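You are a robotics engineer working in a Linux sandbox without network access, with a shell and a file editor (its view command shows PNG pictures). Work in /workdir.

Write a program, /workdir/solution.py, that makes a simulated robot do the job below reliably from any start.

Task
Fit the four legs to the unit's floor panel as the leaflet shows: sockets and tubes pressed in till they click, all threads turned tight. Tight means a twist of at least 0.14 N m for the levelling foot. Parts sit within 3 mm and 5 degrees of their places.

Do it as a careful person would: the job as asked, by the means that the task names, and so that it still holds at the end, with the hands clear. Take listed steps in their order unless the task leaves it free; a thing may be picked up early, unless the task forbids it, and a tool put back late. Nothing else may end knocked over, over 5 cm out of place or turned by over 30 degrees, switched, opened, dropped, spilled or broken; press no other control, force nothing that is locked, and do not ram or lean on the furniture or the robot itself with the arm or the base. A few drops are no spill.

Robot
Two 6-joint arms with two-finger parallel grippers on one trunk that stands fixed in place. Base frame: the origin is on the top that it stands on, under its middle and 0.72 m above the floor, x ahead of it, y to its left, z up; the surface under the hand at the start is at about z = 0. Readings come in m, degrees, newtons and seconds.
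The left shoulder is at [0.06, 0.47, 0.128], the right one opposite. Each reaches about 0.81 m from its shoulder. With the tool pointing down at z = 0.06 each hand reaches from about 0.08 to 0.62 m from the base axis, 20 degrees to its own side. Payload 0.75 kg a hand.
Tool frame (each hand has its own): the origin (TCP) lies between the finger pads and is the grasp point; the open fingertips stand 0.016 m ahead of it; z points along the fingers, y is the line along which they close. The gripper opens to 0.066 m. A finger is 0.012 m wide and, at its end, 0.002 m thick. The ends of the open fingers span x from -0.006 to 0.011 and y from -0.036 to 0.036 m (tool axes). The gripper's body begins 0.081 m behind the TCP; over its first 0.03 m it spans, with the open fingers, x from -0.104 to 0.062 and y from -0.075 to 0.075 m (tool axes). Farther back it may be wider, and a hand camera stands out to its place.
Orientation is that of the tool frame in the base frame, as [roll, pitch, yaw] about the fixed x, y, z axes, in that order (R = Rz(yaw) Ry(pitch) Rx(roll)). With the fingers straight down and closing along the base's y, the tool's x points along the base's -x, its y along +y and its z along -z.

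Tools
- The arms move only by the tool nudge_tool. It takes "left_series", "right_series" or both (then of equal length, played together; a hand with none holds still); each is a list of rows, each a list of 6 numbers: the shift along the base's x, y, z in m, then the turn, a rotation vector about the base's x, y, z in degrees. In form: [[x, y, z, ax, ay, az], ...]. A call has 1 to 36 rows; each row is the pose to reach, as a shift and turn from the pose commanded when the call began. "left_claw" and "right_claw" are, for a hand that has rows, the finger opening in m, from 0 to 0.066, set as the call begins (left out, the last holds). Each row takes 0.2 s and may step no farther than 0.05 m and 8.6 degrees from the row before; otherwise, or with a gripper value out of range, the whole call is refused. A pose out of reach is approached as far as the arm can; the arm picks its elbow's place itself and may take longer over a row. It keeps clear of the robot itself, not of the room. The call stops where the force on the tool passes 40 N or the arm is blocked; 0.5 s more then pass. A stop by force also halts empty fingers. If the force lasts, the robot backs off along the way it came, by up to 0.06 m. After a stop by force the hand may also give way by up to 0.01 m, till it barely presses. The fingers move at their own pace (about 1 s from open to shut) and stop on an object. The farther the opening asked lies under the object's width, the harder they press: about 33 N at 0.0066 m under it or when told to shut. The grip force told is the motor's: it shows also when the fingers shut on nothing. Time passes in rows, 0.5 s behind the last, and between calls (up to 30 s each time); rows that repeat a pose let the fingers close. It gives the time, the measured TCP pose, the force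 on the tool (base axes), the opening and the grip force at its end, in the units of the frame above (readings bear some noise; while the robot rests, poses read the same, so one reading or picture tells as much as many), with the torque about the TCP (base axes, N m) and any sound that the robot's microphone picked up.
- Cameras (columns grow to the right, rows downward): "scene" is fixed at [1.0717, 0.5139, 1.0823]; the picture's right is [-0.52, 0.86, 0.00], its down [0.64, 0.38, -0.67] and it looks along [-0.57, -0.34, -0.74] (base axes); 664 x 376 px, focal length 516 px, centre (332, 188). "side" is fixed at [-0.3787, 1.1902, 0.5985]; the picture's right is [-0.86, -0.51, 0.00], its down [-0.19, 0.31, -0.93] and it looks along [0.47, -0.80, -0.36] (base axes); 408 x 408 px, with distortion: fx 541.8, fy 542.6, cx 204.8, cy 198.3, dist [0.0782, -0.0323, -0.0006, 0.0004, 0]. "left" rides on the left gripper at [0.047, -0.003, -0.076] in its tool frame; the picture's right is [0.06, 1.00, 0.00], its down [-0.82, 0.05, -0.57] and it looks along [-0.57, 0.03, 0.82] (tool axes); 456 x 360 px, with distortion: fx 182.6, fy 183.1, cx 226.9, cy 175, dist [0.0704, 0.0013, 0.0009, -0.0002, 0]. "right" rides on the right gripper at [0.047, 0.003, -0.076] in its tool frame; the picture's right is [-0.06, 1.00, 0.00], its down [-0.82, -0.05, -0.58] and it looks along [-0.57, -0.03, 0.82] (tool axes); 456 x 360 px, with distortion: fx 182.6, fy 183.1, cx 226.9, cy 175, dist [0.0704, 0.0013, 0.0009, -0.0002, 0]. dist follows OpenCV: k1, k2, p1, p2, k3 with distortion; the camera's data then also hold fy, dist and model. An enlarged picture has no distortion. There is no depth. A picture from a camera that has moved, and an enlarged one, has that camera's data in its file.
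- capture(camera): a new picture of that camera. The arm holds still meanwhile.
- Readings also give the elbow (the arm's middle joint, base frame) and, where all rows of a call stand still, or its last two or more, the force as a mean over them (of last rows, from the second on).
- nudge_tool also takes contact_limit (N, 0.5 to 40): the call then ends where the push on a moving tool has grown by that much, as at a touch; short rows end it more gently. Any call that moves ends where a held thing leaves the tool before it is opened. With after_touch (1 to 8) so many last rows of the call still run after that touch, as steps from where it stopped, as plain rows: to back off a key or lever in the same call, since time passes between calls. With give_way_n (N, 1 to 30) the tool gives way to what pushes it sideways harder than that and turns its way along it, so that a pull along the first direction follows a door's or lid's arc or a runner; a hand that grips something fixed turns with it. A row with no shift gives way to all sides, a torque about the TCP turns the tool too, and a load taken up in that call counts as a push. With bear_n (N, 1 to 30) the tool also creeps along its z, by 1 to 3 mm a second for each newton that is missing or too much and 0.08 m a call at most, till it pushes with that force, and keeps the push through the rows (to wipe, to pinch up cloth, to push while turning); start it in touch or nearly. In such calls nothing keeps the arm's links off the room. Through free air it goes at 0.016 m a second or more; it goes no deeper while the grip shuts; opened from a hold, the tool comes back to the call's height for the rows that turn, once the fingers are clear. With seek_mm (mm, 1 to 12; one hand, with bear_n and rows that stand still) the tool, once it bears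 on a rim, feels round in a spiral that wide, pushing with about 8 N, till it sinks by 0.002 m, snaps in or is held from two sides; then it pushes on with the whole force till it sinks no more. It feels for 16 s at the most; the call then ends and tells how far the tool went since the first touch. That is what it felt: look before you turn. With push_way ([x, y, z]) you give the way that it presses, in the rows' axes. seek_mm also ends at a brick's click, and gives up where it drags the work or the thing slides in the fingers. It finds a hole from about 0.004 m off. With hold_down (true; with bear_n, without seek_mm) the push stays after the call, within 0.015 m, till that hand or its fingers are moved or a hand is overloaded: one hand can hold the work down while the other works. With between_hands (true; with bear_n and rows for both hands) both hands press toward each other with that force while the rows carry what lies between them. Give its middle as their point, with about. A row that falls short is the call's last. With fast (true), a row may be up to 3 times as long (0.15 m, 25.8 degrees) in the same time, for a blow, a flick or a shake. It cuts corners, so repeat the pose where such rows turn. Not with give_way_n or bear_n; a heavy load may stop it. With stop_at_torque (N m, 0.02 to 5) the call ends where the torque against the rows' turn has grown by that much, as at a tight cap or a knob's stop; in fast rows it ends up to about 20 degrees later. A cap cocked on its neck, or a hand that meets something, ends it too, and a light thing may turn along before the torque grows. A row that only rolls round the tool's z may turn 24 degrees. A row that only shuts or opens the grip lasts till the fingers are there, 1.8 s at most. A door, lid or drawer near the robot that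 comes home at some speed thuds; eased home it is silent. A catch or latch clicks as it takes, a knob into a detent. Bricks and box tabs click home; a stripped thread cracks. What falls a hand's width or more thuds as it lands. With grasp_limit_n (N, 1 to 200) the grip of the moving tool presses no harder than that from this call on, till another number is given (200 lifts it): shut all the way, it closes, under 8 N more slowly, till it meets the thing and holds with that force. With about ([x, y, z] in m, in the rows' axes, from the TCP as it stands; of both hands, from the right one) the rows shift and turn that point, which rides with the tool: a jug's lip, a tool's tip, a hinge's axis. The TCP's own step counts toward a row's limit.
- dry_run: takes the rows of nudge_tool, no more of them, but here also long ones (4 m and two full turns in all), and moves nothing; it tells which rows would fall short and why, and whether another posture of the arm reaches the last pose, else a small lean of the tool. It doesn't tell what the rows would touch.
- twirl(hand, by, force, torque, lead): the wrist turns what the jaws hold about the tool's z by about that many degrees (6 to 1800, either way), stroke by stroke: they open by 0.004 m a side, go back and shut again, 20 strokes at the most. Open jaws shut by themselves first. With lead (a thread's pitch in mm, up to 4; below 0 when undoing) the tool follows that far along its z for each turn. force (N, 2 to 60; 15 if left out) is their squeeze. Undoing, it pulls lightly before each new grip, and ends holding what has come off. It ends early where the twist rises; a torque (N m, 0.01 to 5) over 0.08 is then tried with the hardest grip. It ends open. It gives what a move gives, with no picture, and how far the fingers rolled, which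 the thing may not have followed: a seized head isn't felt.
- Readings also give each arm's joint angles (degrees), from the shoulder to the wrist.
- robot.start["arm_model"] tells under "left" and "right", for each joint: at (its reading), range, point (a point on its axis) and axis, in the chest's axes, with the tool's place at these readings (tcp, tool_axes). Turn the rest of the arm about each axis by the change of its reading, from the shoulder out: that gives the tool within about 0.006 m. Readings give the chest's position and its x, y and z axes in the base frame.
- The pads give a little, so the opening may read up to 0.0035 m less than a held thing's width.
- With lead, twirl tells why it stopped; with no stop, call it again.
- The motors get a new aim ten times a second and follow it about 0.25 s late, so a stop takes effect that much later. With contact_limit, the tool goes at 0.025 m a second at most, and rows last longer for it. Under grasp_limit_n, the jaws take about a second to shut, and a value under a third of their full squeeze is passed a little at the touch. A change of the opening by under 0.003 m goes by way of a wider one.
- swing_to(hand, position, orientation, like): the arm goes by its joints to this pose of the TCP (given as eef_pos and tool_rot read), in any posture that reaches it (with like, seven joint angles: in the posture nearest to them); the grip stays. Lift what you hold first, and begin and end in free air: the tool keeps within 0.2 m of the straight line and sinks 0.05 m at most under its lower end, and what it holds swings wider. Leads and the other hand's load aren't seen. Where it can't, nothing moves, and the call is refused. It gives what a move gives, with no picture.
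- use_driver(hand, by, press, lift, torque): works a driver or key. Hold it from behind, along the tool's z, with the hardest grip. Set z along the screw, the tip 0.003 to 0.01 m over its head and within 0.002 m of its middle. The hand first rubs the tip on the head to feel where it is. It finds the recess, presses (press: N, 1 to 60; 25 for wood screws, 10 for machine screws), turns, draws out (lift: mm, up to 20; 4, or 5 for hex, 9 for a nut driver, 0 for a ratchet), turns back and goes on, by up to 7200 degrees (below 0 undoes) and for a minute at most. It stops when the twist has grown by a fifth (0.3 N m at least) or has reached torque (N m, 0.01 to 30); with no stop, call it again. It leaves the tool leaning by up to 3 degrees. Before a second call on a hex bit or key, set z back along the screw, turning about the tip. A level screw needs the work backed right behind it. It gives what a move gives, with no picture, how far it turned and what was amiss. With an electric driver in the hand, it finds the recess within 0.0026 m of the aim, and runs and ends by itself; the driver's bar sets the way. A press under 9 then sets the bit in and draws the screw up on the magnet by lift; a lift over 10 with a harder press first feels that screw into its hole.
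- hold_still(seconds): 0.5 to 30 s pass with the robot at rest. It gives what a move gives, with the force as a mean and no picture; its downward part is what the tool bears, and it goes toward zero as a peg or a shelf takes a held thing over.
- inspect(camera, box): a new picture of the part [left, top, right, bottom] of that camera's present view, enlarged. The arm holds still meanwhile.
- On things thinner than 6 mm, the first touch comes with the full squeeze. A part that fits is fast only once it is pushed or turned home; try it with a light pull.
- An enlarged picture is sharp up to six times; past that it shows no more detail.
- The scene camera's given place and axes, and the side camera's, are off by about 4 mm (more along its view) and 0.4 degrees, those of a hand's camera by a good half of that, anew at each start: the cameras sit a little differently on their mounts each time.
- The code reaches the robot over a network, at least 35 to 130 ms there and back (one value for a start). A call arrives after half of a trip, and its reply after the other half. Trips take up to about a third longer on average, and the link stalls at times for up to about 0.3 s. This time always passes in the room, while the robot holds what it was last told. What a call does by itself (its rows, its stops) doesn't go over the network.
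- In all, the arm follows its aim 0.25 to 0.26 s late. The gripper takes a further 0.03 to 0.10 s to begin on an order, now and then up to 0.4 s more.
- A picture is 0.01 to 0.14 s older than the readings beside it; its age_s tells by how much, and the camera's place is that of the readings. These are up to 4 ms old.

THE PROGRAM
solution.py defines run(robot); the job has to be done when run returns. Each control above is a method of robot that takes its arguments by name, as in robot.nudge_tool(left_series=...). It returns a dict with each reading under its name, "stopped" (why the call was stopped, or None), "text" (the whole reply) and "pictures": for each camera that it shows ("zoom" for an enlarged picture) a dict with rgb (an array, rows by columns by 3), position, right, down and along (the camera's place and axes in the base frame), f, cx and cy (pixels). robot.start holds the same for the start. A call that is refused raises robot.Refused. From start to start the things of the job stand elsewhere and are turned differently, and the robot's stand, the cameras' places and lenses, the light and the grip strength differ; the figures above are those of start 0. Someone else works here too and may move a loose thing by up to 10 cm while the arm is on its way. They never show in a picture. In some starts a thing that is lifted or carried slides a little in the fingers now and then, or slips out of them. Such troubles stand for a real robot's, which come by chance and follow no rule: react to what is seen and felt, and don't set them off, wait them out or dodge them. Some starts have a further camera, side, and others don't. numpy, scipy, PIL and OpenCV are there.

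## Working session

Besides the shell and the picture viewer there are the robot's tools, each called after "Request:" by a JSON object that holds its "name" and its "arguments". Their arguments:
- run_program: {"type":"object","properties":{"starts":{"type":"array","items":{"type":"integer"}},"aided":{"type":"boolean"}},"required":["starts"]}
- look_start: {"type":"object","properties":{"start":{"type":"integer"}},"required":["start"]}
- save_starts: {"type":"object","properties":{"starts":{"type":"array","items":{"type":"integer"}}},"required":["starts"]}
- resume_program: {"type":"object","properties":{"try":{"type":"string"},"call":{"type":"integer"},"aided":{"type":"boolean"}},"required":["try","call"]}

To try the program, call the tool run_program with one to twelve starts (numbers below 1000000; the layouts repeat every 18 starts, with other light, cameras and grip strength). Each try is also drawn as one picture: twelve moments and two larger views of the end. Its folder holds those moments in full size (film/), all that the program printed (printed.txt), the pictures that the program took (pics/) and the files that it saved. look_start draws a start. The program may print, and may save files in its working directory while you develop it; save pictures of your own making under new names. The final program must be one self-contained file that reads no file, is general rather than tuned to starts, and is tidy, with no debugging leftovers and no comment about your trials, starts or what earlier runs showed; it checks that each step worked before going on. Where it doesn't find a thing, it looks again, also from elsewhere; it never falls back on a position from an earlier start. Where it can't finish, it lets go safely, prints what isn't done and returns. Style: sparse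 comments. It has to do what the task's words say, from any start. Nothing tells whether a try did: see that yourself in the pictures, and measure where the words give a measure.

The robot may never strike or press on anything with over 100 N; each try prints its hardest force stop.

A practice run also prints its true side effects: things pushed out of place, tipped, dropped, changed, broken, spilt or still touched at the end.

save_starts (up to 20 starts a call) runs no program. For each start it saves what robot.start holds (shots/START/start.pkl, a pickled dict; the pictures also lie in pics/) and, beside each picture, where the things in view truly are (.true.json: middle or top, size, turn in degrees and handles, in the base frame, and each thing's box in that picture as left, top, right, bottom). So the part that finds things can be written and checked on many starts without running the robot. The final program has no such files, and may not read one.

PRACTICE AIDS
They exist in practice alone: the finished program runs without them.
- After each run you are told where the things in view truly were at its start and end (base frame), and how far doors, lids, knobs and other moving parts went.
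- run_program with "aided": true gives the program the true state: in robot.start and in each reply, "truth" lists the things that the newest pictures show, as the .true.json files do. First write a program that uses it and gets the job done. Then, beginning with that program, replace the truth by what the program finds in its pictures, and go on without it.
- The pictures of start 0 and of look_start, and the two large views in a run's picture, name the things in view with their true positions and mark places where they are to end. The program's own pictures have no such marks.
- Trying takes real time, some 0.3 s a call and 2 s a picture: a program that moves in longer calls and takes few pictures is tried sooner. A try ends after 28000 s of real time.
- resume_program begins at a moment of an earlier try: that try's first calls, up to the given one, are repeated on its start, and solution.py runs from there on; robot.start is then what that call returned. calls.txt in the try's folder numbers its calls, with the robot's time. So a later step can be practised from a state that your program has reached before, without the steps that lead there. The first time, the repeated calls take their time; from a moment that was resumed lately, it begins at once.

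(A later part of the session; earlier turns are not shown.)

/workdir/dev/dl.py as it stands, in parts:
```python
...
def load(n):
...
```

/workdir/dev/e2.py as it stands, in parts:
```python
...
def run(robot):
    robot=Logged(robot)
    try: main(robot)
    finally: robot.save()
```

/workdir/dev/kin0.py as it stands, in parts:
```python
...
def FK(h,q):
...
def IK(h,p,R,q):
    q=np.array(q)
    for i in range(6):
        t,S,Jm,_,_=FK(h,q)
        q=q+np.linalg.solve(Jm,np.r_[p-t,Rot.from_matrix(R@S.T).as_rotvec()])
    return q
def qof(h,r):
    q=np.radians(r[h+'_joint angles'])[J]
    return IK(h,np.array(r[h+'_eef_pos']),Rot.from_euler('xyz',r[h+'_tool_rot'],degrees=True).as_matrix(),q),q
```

```bash
cd /workdir; python3 -c "import matplotlib; print(matplotlib.__version__)"; cat > /tmp/a.py <<'E'
import sys; sys.path.insert(0,'/workdir/dev')
from kin0 import *
S={}
for run in('/workdir/runs/004_start17','/workdir/runs/004_start3'):
  L=load(run)
  for h in('left','right'):
    qp=None;rows=[]
    for i,(n,kw,r) in enumerate(L):
        if 'cmd' not in r: continue
        q,q0=qof(h,r); qc=IK(h,*r['cmd'][h],q); t,R,Jm,A,P=FK(h,q)
        tau=Jm[:3].T@np.r_[r[h+'_wrist_force']]
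        if qp is not None: rows.append(np.r_[np.degrees(q),np.degrees(q-qp),np.degrees(qc-q),tau])
        qp=q
    S[run[-2:],h]=np.array(rows)
A=S['17','right'];B=S['t3','right']
for a,b in zip(A,B):
    print(' | '.join('%6.1f %5.1f s %5.2f %5.2f t %5.2f %5.2f'%(a[j],a[6+j],a[12+j],b[12+j],a[18+j],b[18+j]) for j in(0,1,2)))
E
python3 /tmp/a.py
```

```text
  13.8   1.4 s  0.50  0.52 t -0.37  0.00 |   -6.1  -0.5 s -1.40 -0.87 t -0.31 -0.12 |  101.5   0.3 s  0.51 -0.23 t -2.37 -2.18
  12.7  -1.1 s  0.03 -0.20 t  0.02 -0.06 |   -5.1   1.0 s -0.32 -0.17 t  0.61  0.25 |  100.1  -1.4 s -0.78 -1.08 t  2.34  1.94
  12.7   0.0 s  0.46  0.26 t -0.24 -0.20 |   -4.6   0.5 s -0.47 -0.21 t -0.90 -0.60 |  100.0  -0.1 s  0.11 -0.19 t -0.57 -0.56
  12.8   0.1 s  0.06 -0.05 t -0.33  0.24 |   -4.4   0.3 s -0.40 -0.22 t  0.22  0.77 |   99.9  -0.1 s -0.52 -0.94 t  1.96  2.33
  12.9   0.0 s -0.21 -0.19 t  0.10  0.16 |   -4.4   0.0 s -0.86 -0.70 t -0.12  0.39 |   99.9   0.0 s -0.10 -0.54 t -0.37 -0.08
  12.8  -0.0 s  0.12  0.27 t -0.12  0.05 |   -4.4  -0.0 s -0.72 -0.58 t -0.01 -0.27 |  100.0   0.0 s -0.19 -0.54 t -0.22 -0.31
  12.8  -0.0 s  0.04  0.19 t  0.18 -0.04 |   -4.4  -0.0 s -0.36 -0.22 t  0.39  0.46 |   99.9  -0.0 s -0.58 -0.93 t  1.94  1.75
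  12.8  -0.0 s -0.01  0.02 t  0.50  0.02 |   -4.1   0.3 s -0.24 -0.21 t  0.41  0.75 |  100.0   0.0 s -1.00 -1.02 t  2.31  2.38
  12.9   0.1 s -0.13 -0.02 t  0.36  0.00 |   -3.8   0.3 s -0.20 -0.27 t  0.49  0.75 |   99.5  -0.5 s -0.95 -1.04 t  2.19  2.31
  12.8  -0.1 s -0.15 -0.04 t -0.02  0.21 |   -3.4   0.4 s -0.26 -0.25 t  0.54  0.42 |   99.1  -0.5 s -0.91 -1.13 t  2.58  1.92
  12.7  -0.2 s -0.07 -0.13 t  0.18  0.28 |   -3.0   0.4 s -0.31 -0.30 t  1.20  0.75 |   98.5  -0.5 s -0.79 -1.04 t  2.88  2.36
  12.7  -0.0 s -0.14 -0.01 t  0.20  0.32 |   -2.7   0.3 s -0.25 -0.19 t  0.76  0.58 |   98.1  -0.4 s -0.83 -1.03 t  2.83  1.96
  12.6  -0.0 s -0.06  0.03 t  0.14 -0.09 |   -2.6   0.0 s -0.65 -0.67 t -0.43  0.14 |   98.1  -0.0 s -0.37 -0.42 t -0.22  0.59
  12.6   0.0 s  0.02  0.11 t  0.21  0.09 |   -2.6   0.0 s -1.02 -1.04 t -0.63 -0.40 |   98.1   0.0 s  0.03 -0.00 t -2.44 -1.62
  12.6  -0.1 s  0.16  0.21 t  0.02 -0.17 |   -2.8  -0.1 s -1.26 -1.40 t -0.09 -0.36 |   98.5   0.4 s  0.02  0.22 t -2.21 -2.28
  12.6   0.0 s  0.20  0.28 t  0.01 -0.22 |   -3.1  -0.4 s -1.25 -1.53 t -0.14  0.10 |   99.0   0.4 s -0.02  0.29 t -2.16 -1.37
  12.6  -0.0 s  0.28  0.33 t -0.38 -0.31 |   -3.5  -0.4 s -1.19 -1.41 t -0.08 -0.12 |   99.3   0.4 s  0.03  0.25 t -2.34 -2.35
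  12.6  -0.0 s  0.37  0.38 t -0.19 -0.22 |   -3.8  -0.3 s -1.29 -1.37 t -0.33 -0.30 |   99.7   0.3 s  0.09  0.11 t -2.33 -1.90
  12.6   0.0 s  0.41  0.25 t -0.13  0.19 |   -4.2  -0.4 s -1.30 -1.21 t -0.50  0.04 |  100.0   0.4 s  0.13  0.15 t -2.67 -1.76
  12.7   0.1 s  0.40  0.33 t -0.27 -0.19 |   -4.7  -0.5 s -1.14 -1.31 t -0.34 -0.03 |  100.6   0.5 s -0.01  0.29 t -2.00 -2.05
   3.3  -9.4 s -0.20 -0.25 t -0.14  0.10 |    1.3   6.0 s -0.10 -0.05 t  0.12  0.47 |  100.8   0.2 s -1.11 -1.10 t  1.71  2.28
  -0.4  -3.8 s -0.07 -0.37 t  0.35 -0.15 |    1.5   0.2 s -0.20 -0.29 t  0.53 -0.25 |  100.8  -0.0 s -0.87 -0.86 t  2.10  1.31
  -2.5  -2.1 s -0.39 -0.31 t  0.40  0.14 |   -0.3  -1.8 s -1.38 -0.91 t  0.83  0.05 |  100.9   0.1 s -0.75 -0.68 t -0.02 -1.80
  -2.2   0.3 s  0.59  0.09 t -0.21 -0.05 |   -3.0  -2.7 s -1.47 -1.01 t -0.37 -0.17 |  102.0   1.1 s  0.06 -0.55 t -2.70 -1.90
  -1.8   0.4 s  0.40  0.26 t -0.19 -0.36 |   -3.6  -0.6 s -1.05 -1.00 t  0.09 -0.10 |  102.9   1.0 s -0.49 -0.43 t -2.33 -2.18
  -1.7   0.1 s  0.36  0.34 t -0.21 -0.15 |   -3.6  -0.0 s -1.17 -1.09 t  0.75  0.24 |  102.9  -0.0 s -0.56 -0.57 t -0.68 -1.07
  -1.4   0.3 s  0.35  0.32 t -0.49 -0.19 |   -3.7  -0.1 s -1.36 -1.15 t -0.19 -0.22 |  102.9   0.0 s  0.04 -0.29 t -2.71 -2.25
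  -1.2   0.3 s  0.44  0.29 t -0.27 -0.21 |   -3.9  -0.2 s -1.19 -1.16 t -0.20 -0.01 |  103.1   0.2 s -0.13 -0.36 t -2.30 -2.04
  -0.8   0.4 s  0.39  0.40 t -0.19 -0.44 |   -3.9   0.0 s -1.22 -1.17 t -0.14  0.14 |  103.2   0.1 s -0.18 -0.32 t -1.85 -1.39
  -0.4   0.3 s  0.41  0.26 t -0.32 -0.17 |   -3.9  -0.0 s -1.21 -1.17 t -0.28  0.35 |  103.1  -0.1 s -0.11 -0.34 t -1.59 -1.36
  -0.1   0.4 s  0.39  0.21 t  0.10 -0.15 |   -3.9  -0.0 s -1.17 -1.22 t  0.12 -0.34 |  103.2   0.1 s -0.20 -0.26 t -1.26 -1.88
   0.2   0.3 s  0.44  0.30 t -0.33 -0.16 |   -4.0  -0.0 s -1.15 -1.20 t -0.13  0.42 |  103.2   0.0 s -0.24 -0.27 t -2.05 -0.91
   0.5   0.3 s  0.49  0.17 t -0.27 -0.38 |   -4.0   0.0 s -1.14 -1.13 t  0.35  0.12 |  103.2  -0.0 s -0.24 -0.39 t -1.35 -1.67
   0.5   0.0 s  0.14 -0.18 t  0.04  0.00 |   -4.0  -0.0 s -1.13 -1.12 t  0.29  0.22 |  103.2   0.0 s -0.26 -0.41 t -0.34 -0.58
   0.5  -0.0 s -0.21 -0.30 t  0.29 -0.03 |   -4.0  -0.0 s -1.13 -1.11 t  0.19  0.34 |  103.2  -0.0 s -0.24 -0.38 t -0.84 -0.56
   0.2  -0.4 s -0.18 -0.26 t  0.38 -0.10 |   -4.0   0.0 s -1.15 -1.11 t -0.04  0.44 |  103.2  -0.0 s -0.19 -0.38 t -1.50  0.12
  -0.2  -0.3 s -0.22 -0.41 t  0.45  0.29 |   -3.9   0.0 s -1.17 -1.10 t -0.08  0.53 |  103.2  -0.0 s -0.18 -0.35 t -1.32  0.09
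  -0.6  -0.4 s -0.14 -0.38 t  0.31  0.33 |   -4.0  -0.0 s -1.13 -1.11 t  0.04  0.05 |  103.2   0.0 s -0.20 -0.35 t -0.94 -0.43
  -0.8  -0.3 s -0.23 -0.25 t  0.50  0.09 |   -4.0  -0.0 s -1.10 -1.05 t -0.06  0.13 |  103.3   0.1 s -0.30 -0.41 t -1.24 -0.39
  -1.2  -0.4 s -0.21 -0.15 t  0.10  0.18 |   -4.0  -0.0 s -1.05 -1.04 t -0.26 -0.35 |  103.3  -0.0 s -0.29 -0.41 t -0.91 -1.08
  -1.5  -0.3 s -0.24 -0.31 t  0.56  0.04 |   -4.0   0.0 s -1.06 -1.05 t -0.19 -0.09 |  103.3   0.1 s -0.35 -0.43 t -1.43 -0.91
  37.1  38.6 s  0.53  0.63 t  0.07  0.15 |  -17.6 -13.6 s -1.02 -0.39 t  0.89  0.39 |  111.8   8.4 s -0.83 -1.08 t  1.06 -0.25
  41.9   4.7 s  0.33  0.60 t -0.24 -0.23 |  -17.6   0.0 s -0.78 -0.15 t -0.05 -0.43 |  111.7  -0.0 s  0.10 -0.36 t -1.31 -1.16
  43.8   1.9 s  0.10  0.89 t -0.22  0.06 |  -18.3  -0.7 s -1.41 -0.52 t -0.40 -0.59 |  115.3   3.6 s  0.68 -0.40 t -1.73 -2.24
  42.3  -1.4 s -0.41 -0.00 t  0.26  0.13 |  -20.5  -2.2 s -1.16 -0.67 t -0.54  0.41 |  115.8   0.5 s  0.04 -0.59 t -2.13 -0.42
  42.3  -0.1 s -0.60 -0.13 t  0.22 -0.15 |  -20.7  -0.2 s -0.83 -0.48 t -0.34  0.10 |  115.9   0.1 s -0.05 -0.50 t -2.10  0.00
  42.1  -0.2 s  0.17  0.45 t -0.11 -0.12 |  -21.0  -0.2 s -0.93 -0.61 t -0.34 -0.09 |  116.4   0.5 s  0.02 -0.26 t -1.93 -1.64
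  42.1   0.0 s  0.10  0.40 t  0.08 -0.14 |  -21.1  -0.1 s -0.87 -0.58 t -0.29 -0.43 |  116.8   0.3 s -0.04 -0.04 t -1.79 -1.41
  42.1  -0.0 s  0.12  0.29 t -0.35 -0.07 |  -21.0   0.0 s -0.92 -0.67 t  0.44  0.37 |  116.8   0.0 s -0.43 -0.36 t -0.12 -0.52
  42.1  -0.0 s  0.15  0.25 t -0.11 -0.29 |  -21.1  -0.1 s -0.89 -0.70 t  0.65  0.58 |  116.9   0.0 s -0.83 -0.74 t  0.29  1.05
  42.1   0.0 s  0.10  0.14 t -0.22 -0.21 |  -21.2  -0.1 s -0.84 -0.68 t  1.10  0.50 |  116.7  -0.1 s -1.07 -0.78 t  1.30  1.27
  42.1  -0.0 s  0.12  0.11 t -0.21 -0.06 |  -21.3  -0.1 s -0.73 -0.73 t  0.87  0.63 |  116.4  -0.3 s -1.14 -1.03 t  1.09  1.30
  42.1   0.0 s  0.12  0.10 t -0.26 -0.15 |  -21.3  -0.0 s -0.71 -0.71 t  0.95  0.87 |  115.9  -0.6 s -0.94 -1.12 t  1.55  1.28
  42.1   0.0 s  0.09  0.07 t  0.02 -0.03 |  -21.4  -0.0 s -0.72 -0.76 t  0.97  0.63 |  115.6  -0.3 s -1.02 -1.04 t  1.37  1.36
  42.1  -0.0 s  0.12  0.12 t  0.08 -0.03 |  -21.3   0.0 s -0.72 -0.74 t  0.21  0.34 |  115.4  -0.1 s -0.51 -0.63 t -0.30  0.32
  42.1   0.1 s  0.07  0.09 t -0.26 -0.02 |  -21.3   0.0 s -0.71 -0.66 t -0.11 -0.08 |  115.5   0.0 s -0.18 -0.27 t -1.35 -0.96
  42.1  -0.1 s  0.15  0.16 t -0.40 -0.17 |  -21.4  -0.0 s -0.66 -0.66 t -0.32 -0.38 |  115.8   0.3 s -0.16  0.09 t -2.20 -1.79
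  42.1   0.0 s  0.11  0.13 t -0.05 -0.08 |  -21.3   0.0 s -0.65 -0.60 t -0.34 -0.51 |  116.0   0.2 s -0.01  0.16 t -1.66 -1.66
  42.1   0.0 s  0.08  0.07 t -0.04 -0.16 |  -21.4  -0.1 s -0.56 -0.59 t -0.23 -0.45 |  116.5   0.4 s -0.10  0.09 t -2.03 -1.84
  42.1  -0.1 s  0.15  0.10 t -0.21 -0.32 |  -21.4   0.0 s -0.55 -0.56 t -0.09 -0.63 |  116.9   0.4 s -0.15  0.13 t -1.63 -1.66
  42.0  -0.0 s  0.16  0.21 t  0.27 -0.24 |  -21.4   0.0 s -0.54 -0.53 t -0.34 -0.79 |  117.3   0.4 s -0.18  0.35 t -1.86 -1.37
  42.1   0.1 s  0.11  0.19 t -0.35 -0.08 |  -21.4  -0.1 s -0.43 -0.49 t -0.53 -0.36 |  117.6   0.3 s -0.12  0.27 t -1.59 -1.14
  29.8 -12.3 s -0.12 -0.19 t -0.07 -0.24 |    7.4  28.8 s -0.34 -0.25 t  0.70  0.76 |   88.0 -29.5 s -0.88 -0.89 t  2.64  2.38
  28.4  -1.3 s -0.14 -0.37 t  0.52  0.15 |    8.7   1.3 s -0.31 -0.00 t  0.04 -0.05 |   87.8  -0.2 s -0.75 -0.83 t  1.43  0.78
  29.0   0.6 s  0.27  0.08 t  0.06 -0.10 |    8.8   0.1 s -0.71 -0.38 t  0.95  0.78 |   86.7  -1.1 s -1.00 -1.28 t  2.37  1.36
  30.1   1.1 s  0.47  0.24 t -0.43 -0.04 |    8.5  -0.3 s -1.66 -1.32 t -0.28  0.05 |   86.7  -0.1 s -0.06 -0.35 t -2.12 -1.73
  30.7   0.6 s  0.21 -0.08 t  0.20  0.39 |    8.2  -0.3 s -1.57 -1.29 t -0.11 -0.31 |   86.9   0.2 s -0.07 -0.18 t -2.36 -2.44
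  30.7   0.0 s -0.08 -0.31 t  0.32  0.25 |    8.2   0.0 s -1.49 -1.11 t  0.09  0.27 |   86.9  -0.0 s -0.23 -0.49 t -1.85 -1.29
  30.7   0.0 s  0.02 -0.17 t  0.38  0.14 |    8.1  -0.1 s -1.67 -1.35 t -0.51 -0.71 |   87.0   0.2 s  0.20  0.05 t -2.61 -2.16
  30.7  -0.0 s  0.03 -0.20 t  0.11  0.01 |    8.0  -0.1 s -1.55 -1.38 t -0.30  0.04 |   87.3   0.3 s -0.06  0.08 t -2.72 -1.81
  30.7   0.0 s  0.03 -0.20 t  0.44  0.07 |    8.0  -0.0 s -1.50 -1.35 t -0.38 -0.43 |   87.4   0.1 s -0.12  0.04 t -2.60 -2.15
  30.7  -0.0 s  0.03 -0.19 t  0.04  0.65 |    7.9  -0.0 s -1.48 -1.33 t -0.04 -0.06 |   87.4   0.0 s -0.15 -0.01 t -2.45 -1.45
  30.7   0.0 s  0.03 -0.17 t  0.36 -0.04 |    7.9  -0.0 s -1.44 -1.29 t  0.22 -0.27 |   87.4   0.1 s -0.21 -0.06 t -1.87 -1.89
  30.7  -0.0 s  0.07 -0.17 t  0.14  0.16 |    7.8  -0.1 s -1.33 -1.10 t  0.01  0.48 |   87.5   0.1 s -0.31 -0.49 t -1.75 -0.21
  30.6  -0.0 s  0.11 -0.12 t  0.29 -0.32 |    7.6  -0.1 s -1.20 -1.02 t  0.10  0.31 |   87.6   0.1 s -0.41 -0.46 t -1.06 -0.27
  11.3 -19.4 s -0.20 -0.16 t -0.20  0.35 |    3.2  -4.4 s -1.72 -1.44 t  0.19  0.40 |   91.8   4.2 s  0.14  0.28 t -2.23 -1.23
   9.7  -1.5 s -0.23 -0.22 t  0.43  0.11 |    0.9  -2.3 s -1.60 -1.34 t -0.31 -0.43 |   93.6   1.8 s  0.21  0.39 t -2.62 -2.61
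   7.6  -2.2 s -0.15 -0.19 t -0.48  0.04 |    0.3  -0.6 s -1.35 -1.31 t  0.10 -0.28 |   95.3   1.6 s  0.09  0.15 t -2.29 -2.11
   6.8  -0.8 s -0.30 -0.38 t -0.10  0.23 |    0.2  -0.2 s -1.29 -1.34 t  0.09  0.70 |   95.3   0.1 s -0.39 -0.28 t -1.49 -0.28
   5.6  -1.2 s -0.17 -0.22 t  0.27 -0.22 |    0.1  -0.0 s -0.83 -0.87 t  0.53  0.58 |   95.3   0.0 s -0.53 -0.45 t  0.87  0.15
   5.6   0.0 s  0.20  0.17 t  0.00 -0.45 |    0.1  -0.0 s -0.72 -0.87 t -0.14 -0.63 |   95.4   0.0 s -0.25 -0.05 t -0.30 -0.90
   5.6  -0.0 s -0.09 -0.14 t  0.28 -0.09 |    0.1   0.0 s -0.90 -1.02 t -0.60 -0.32 |   95.4   0.0 s -0.07  0.10 t -1.43 -1.10
  38.5  32.8 s  0.51  0.59 t -0.20 -0.18 |  -19.2 -19.3 s -0.93 -0.73 t -0.17 -0.07 |  116.2  20.8 s  0.24 -0.31 t -1.92 -1.58
  42.0   3.6 s  0.39  0.91 t -0.22 -0.24 |  -19.0   0.1 s -0.06 -0.17 t  0.32  0.60 |  115.0  -1.2 s -1.02 -1.28 t  2.08  1.77
  38.2  -3.8 s -0.22  0.00 t  0.25  0.18 |  -17.4   1.6 s  0.14  0.09 t  0.38  0.21 |  113.0  -2.0 s -1.05 -1.32 t  2.14  1.65
  37.8  -0.5 s -0.02 -0.00 t  0.03  0.26 |  -17.4   0.0 s -0.45 -0.61 t -0.45 -0.00 |  113.0  -0.0 s  0.08 -0.26 t -1.39 -1.45
  37.8   0.1 s -0.19 -0.04 t  0.02  0.27 |  -17.4   0.0 s -0.34 -0.46 t -0.51 -0.28 |  113.0   0.0 s -0.11 -0.46 t -1.53 -1.12
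  37.8  -0.1 s -0.42 -0.13 t  0.38  0.30 |  -16.7   0.7 s -0.22 -0.12 t  0.13  0.25 |  113.1   0.0 s -0.65 -0.91 t  1.39  1.55
  37.7  -0.0 s -0.44 -0.20 t  0.46  0.24 |  -16.7   0.0 s -0.11 -0.13 t  0.02  0.23 |  113.0  -0.0 s -0.77 -0.97 t  1.34  1.72Traceback (most recent call last):
  File "<string>", line 1, in <module>
    import matplotlib; print(matplotlib.__version__)
    ^^^^^^^^^^^^^^^^^
ModuleNotFoundError: No module named 'matplotlib'
```

```bash
cd /workdir; cat > /tmp/a.py <<'E'
import sys; sys.path.insert(0,'/workdir/dev')
from kin0 import *
from scipy.optimize import least_squares
S={}
for run in('/workdir/runs/004_start17','/workdir/runs/004_start3'):
  L=load(run)
  for h in('left','right'):
    rows=[]
    for i,(n,kw,r) in enumerate(L):
        if 'cmd' not in r: continue
        q,q0=qof(h,r); qc=IK(h,*r['cmd'][h],q); t,R,Jm,A,P=FK(h,q)
        lev=lambda j,X: A[j]@np.cross(X-P[j],[0,0,-1])
        rows.append((q,qc,Jm,lev(1,P[2]),lev(2,P[4]),r['time']))
    S[run[-2:],h]=rows
def pred(x,rows):
    out=[]
    for (qp,*_,t0),(q,qc,Jm,a,b,t1) in zip(rows,rows[1:]):
        sag=np.radians([x[6],x[7]*a+x[8]*b,x[9]*b,x[10],x[11],x[12]])
        d=np.radians(x[:6])
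        qq=np.clip(qp,qc+sag-d,qc+sag+d); qq=qq+(qc+sag-qq)*(1-np.exp(-(t1-t0)/25))*(abs(qq-qp)<1e-9)
        if abs(q-qp).max()<.15: out.append(np.r_[Jm@(q-qq)*np.r_[[1e3]*3,[57.3]*3],np.degrees(q-qq)])
    return np.array(out)
for k,rows in S.items():
    r=least_squares(lambda x:pred(x,rows)[:,:6].ravel(),[.3,.55,.5,.2,.2,.3,0,3,2.5,1.3,0,0,0])
    e=pred(r.x,rows)
    print(k,r.x,'\n   ',e.std(0))
print(e[:30].round(2))
E
python3 /tmp/a.py
```

```text
('17', 'left') [ 0.288  0.652  0.538  0.149  0.117  0.378 -0.007  3.893  2.241  1.518  0.062  0.094 -0.009] 
    [0.475 0.428 0.482 0.096 0.128 0.115 0.101 0.103 0.142 0.09  0.147 0.136]
('17', 'right') [ 0.322  0.547  0.486  0.237  0.117  0.308 -0.053  3.408  2.118  1.543 -0.098  0.084 -0.008] 
    [0.442 0.456 0.571 0.111 0.124 0.104 0.097 0.094 0.134 0.094 0.137 0.114]
('t3', 'left') [ 0.348  0.554  0.611  0.238  0.13   0.414 -0.008  3.098  2.234  1.478  0.065  0.133 -0.049] 
    [0.544 0.601 0.57  0.107 0.137 0.108 0.094 0.143 0.166 0.097 0.149 0.113]
('t3', 'right') [ 0.296  0.51   0.59   0.237  0.259  0.38   0.024  1.113  2.351  1.55  -0.111  0.182 -0.004] 
    [0.55  0.617 0.688 0.122 0.149 0.105 0.14  0.129 0.151 0.088 0.141 0.167]
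[[-0.76 -1.2   0.2   0.17 -0.24 -0.2  -0.24 -0.37  0.36  0.11 -0.26 -0.05]
 [ 0.25 -0.46  0.19  0.06 -0.12 -0.29 -0.12 -0.06  0.03  0.04 -0.09  0.17]
 [ 0.96  0.31  0.45  0.15 -0.28  0.34 -0.02 -0.02 -0.07  0.07 -0.21 -0.38]
 [-0.61 -0.31 -0.12 -0.09  0.15 -0.07  0.   -0.01  0.05 -0.05  0.13  0.08]
 [ 0.26 -0.47 -0.22 -0.   -0.03 -0.   -0.08  0.01  0.02 -0.02 -0.06 -0.08]
 [-0.13 -0.32  0.28  0.16  0.1  -0.02 -0.15 -0.   -0.05  0.16  0.11 -0.16]
 [-0.17  0.53  0.1   0.17  0.03 -0.02 -0.01 -0.01 -0.    0.17  0.01 -0.01]
 [ 0.    0.81  0.31  0.09 -0.06 -0.01  0.09 -0.03 -0.03  0.08 -0.02  0.09]
 [-0.1   0.16 -0.15  0.09  0.09 -0.01 -0.03  0.04 -0.01  0.1   0.04 -0.04]
 [-0.26  0.04 -0.43  0.09  0.09 -0.01 -0.05  0.01  0.08  0.1  -0.02 -0.05]
 [-0.04  0.5  -0.31  0.09  0.09 -0.01  0.02  0.06 -0.01  0.11  0.01  0.02]
 [ 0.06 -0.79  0.41  0.1  -0.01 -0.01 -0.19 -0.05 -0.02  0.08  0.04 -0.19]
 [ 0.54  0.54  0.31  0.07  0.01 -0.01  0.02  0.11 -0.19  0.08  0.07  0.02]
 [ 0.02  0.24  0.02  0.07  0.01 -0.   -0.    0.01 -0.01  0.07 -0.   -0.01]
 [ 0.43  0.29 -0.32  0.09  0.08 -0.   -0.03  0.13 -0.09  0.11  0.01 -0.04]
 [ 0.9   0.56 -0.69  0.1   0.12 -0.02 -0.01  0.26 -0.17  0.12  0.   -0.  ]
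 [ 0.54  0.18 -0.26  0.11  0.09 -0.02 -0.06  0.15 -0.12  0.12  0.03 -0.06]
 [ 0.56 -0.08 -0.74  0.12  0.03 -0.02 -0.11  0.11  0.01  0.12 -0.13 -0.1 ]
 [ 0.05  0.44  0.33  0.11 -0.08 -0.02  0.02 -0.05 -0.02  0.09 -0.04  0.03]
 [ 0.34  0.13  0.48  0.11  0.03 -0.02 -0.06  0.06 -0.16  0.1   0.1  -0.05]
 [ 0.13  0.19 -0.17 -0.04  0.   -0.08  0.05  0.03 -0.   -0.04 -0.02  0.14]
 [ 0.84  0.32  2.04  0.1  -0.7  -0.16 -0.01 -0.36  0.06  0.13 -0.39  0.13]
 [-1.45  0.92 -2.09 -0.08 -0.04  0.2   0.18 -0.24  0.68 -0.08 -0.48  0.  ]
 [-0.76  0.16 -0.33  0.04 -0.09  0.19 -0.01 -0.19  0.28  0.06 -0.19 -0.21]
 [ 0.12 -0.13 -0.09  0.08 -0.09  0.01 -0.07 -0.03  0.06  0.09 -0.12 -0.09]
 [-0.72 -0.52 -1.07 -0.07 -0.    0.01 -0.05 -0.1   0.32 -0.07 -0.23 -0.05]
 [-0.05 -0.25 -0.45 -0.03  0.02  0.   -0.02  0.02  0.07 -0.03 -0.07 -0.02]
 [ 0.06 -0.87  0.04 -0.03  0.02  0.   -0.13  0.02 -0.04 -0.02  0.03 -0.13]
 [-0.04 -0.03 -0.16 -0.04  0.02  0.11  0.01  0.01  0.02 -0.03 -0.01 -0.09]
 [ 0.29  0.28  0.04 -0.03  0.02  0.01  0.06  0.07 -0.08 -0.04  0.04  0.06]]
```

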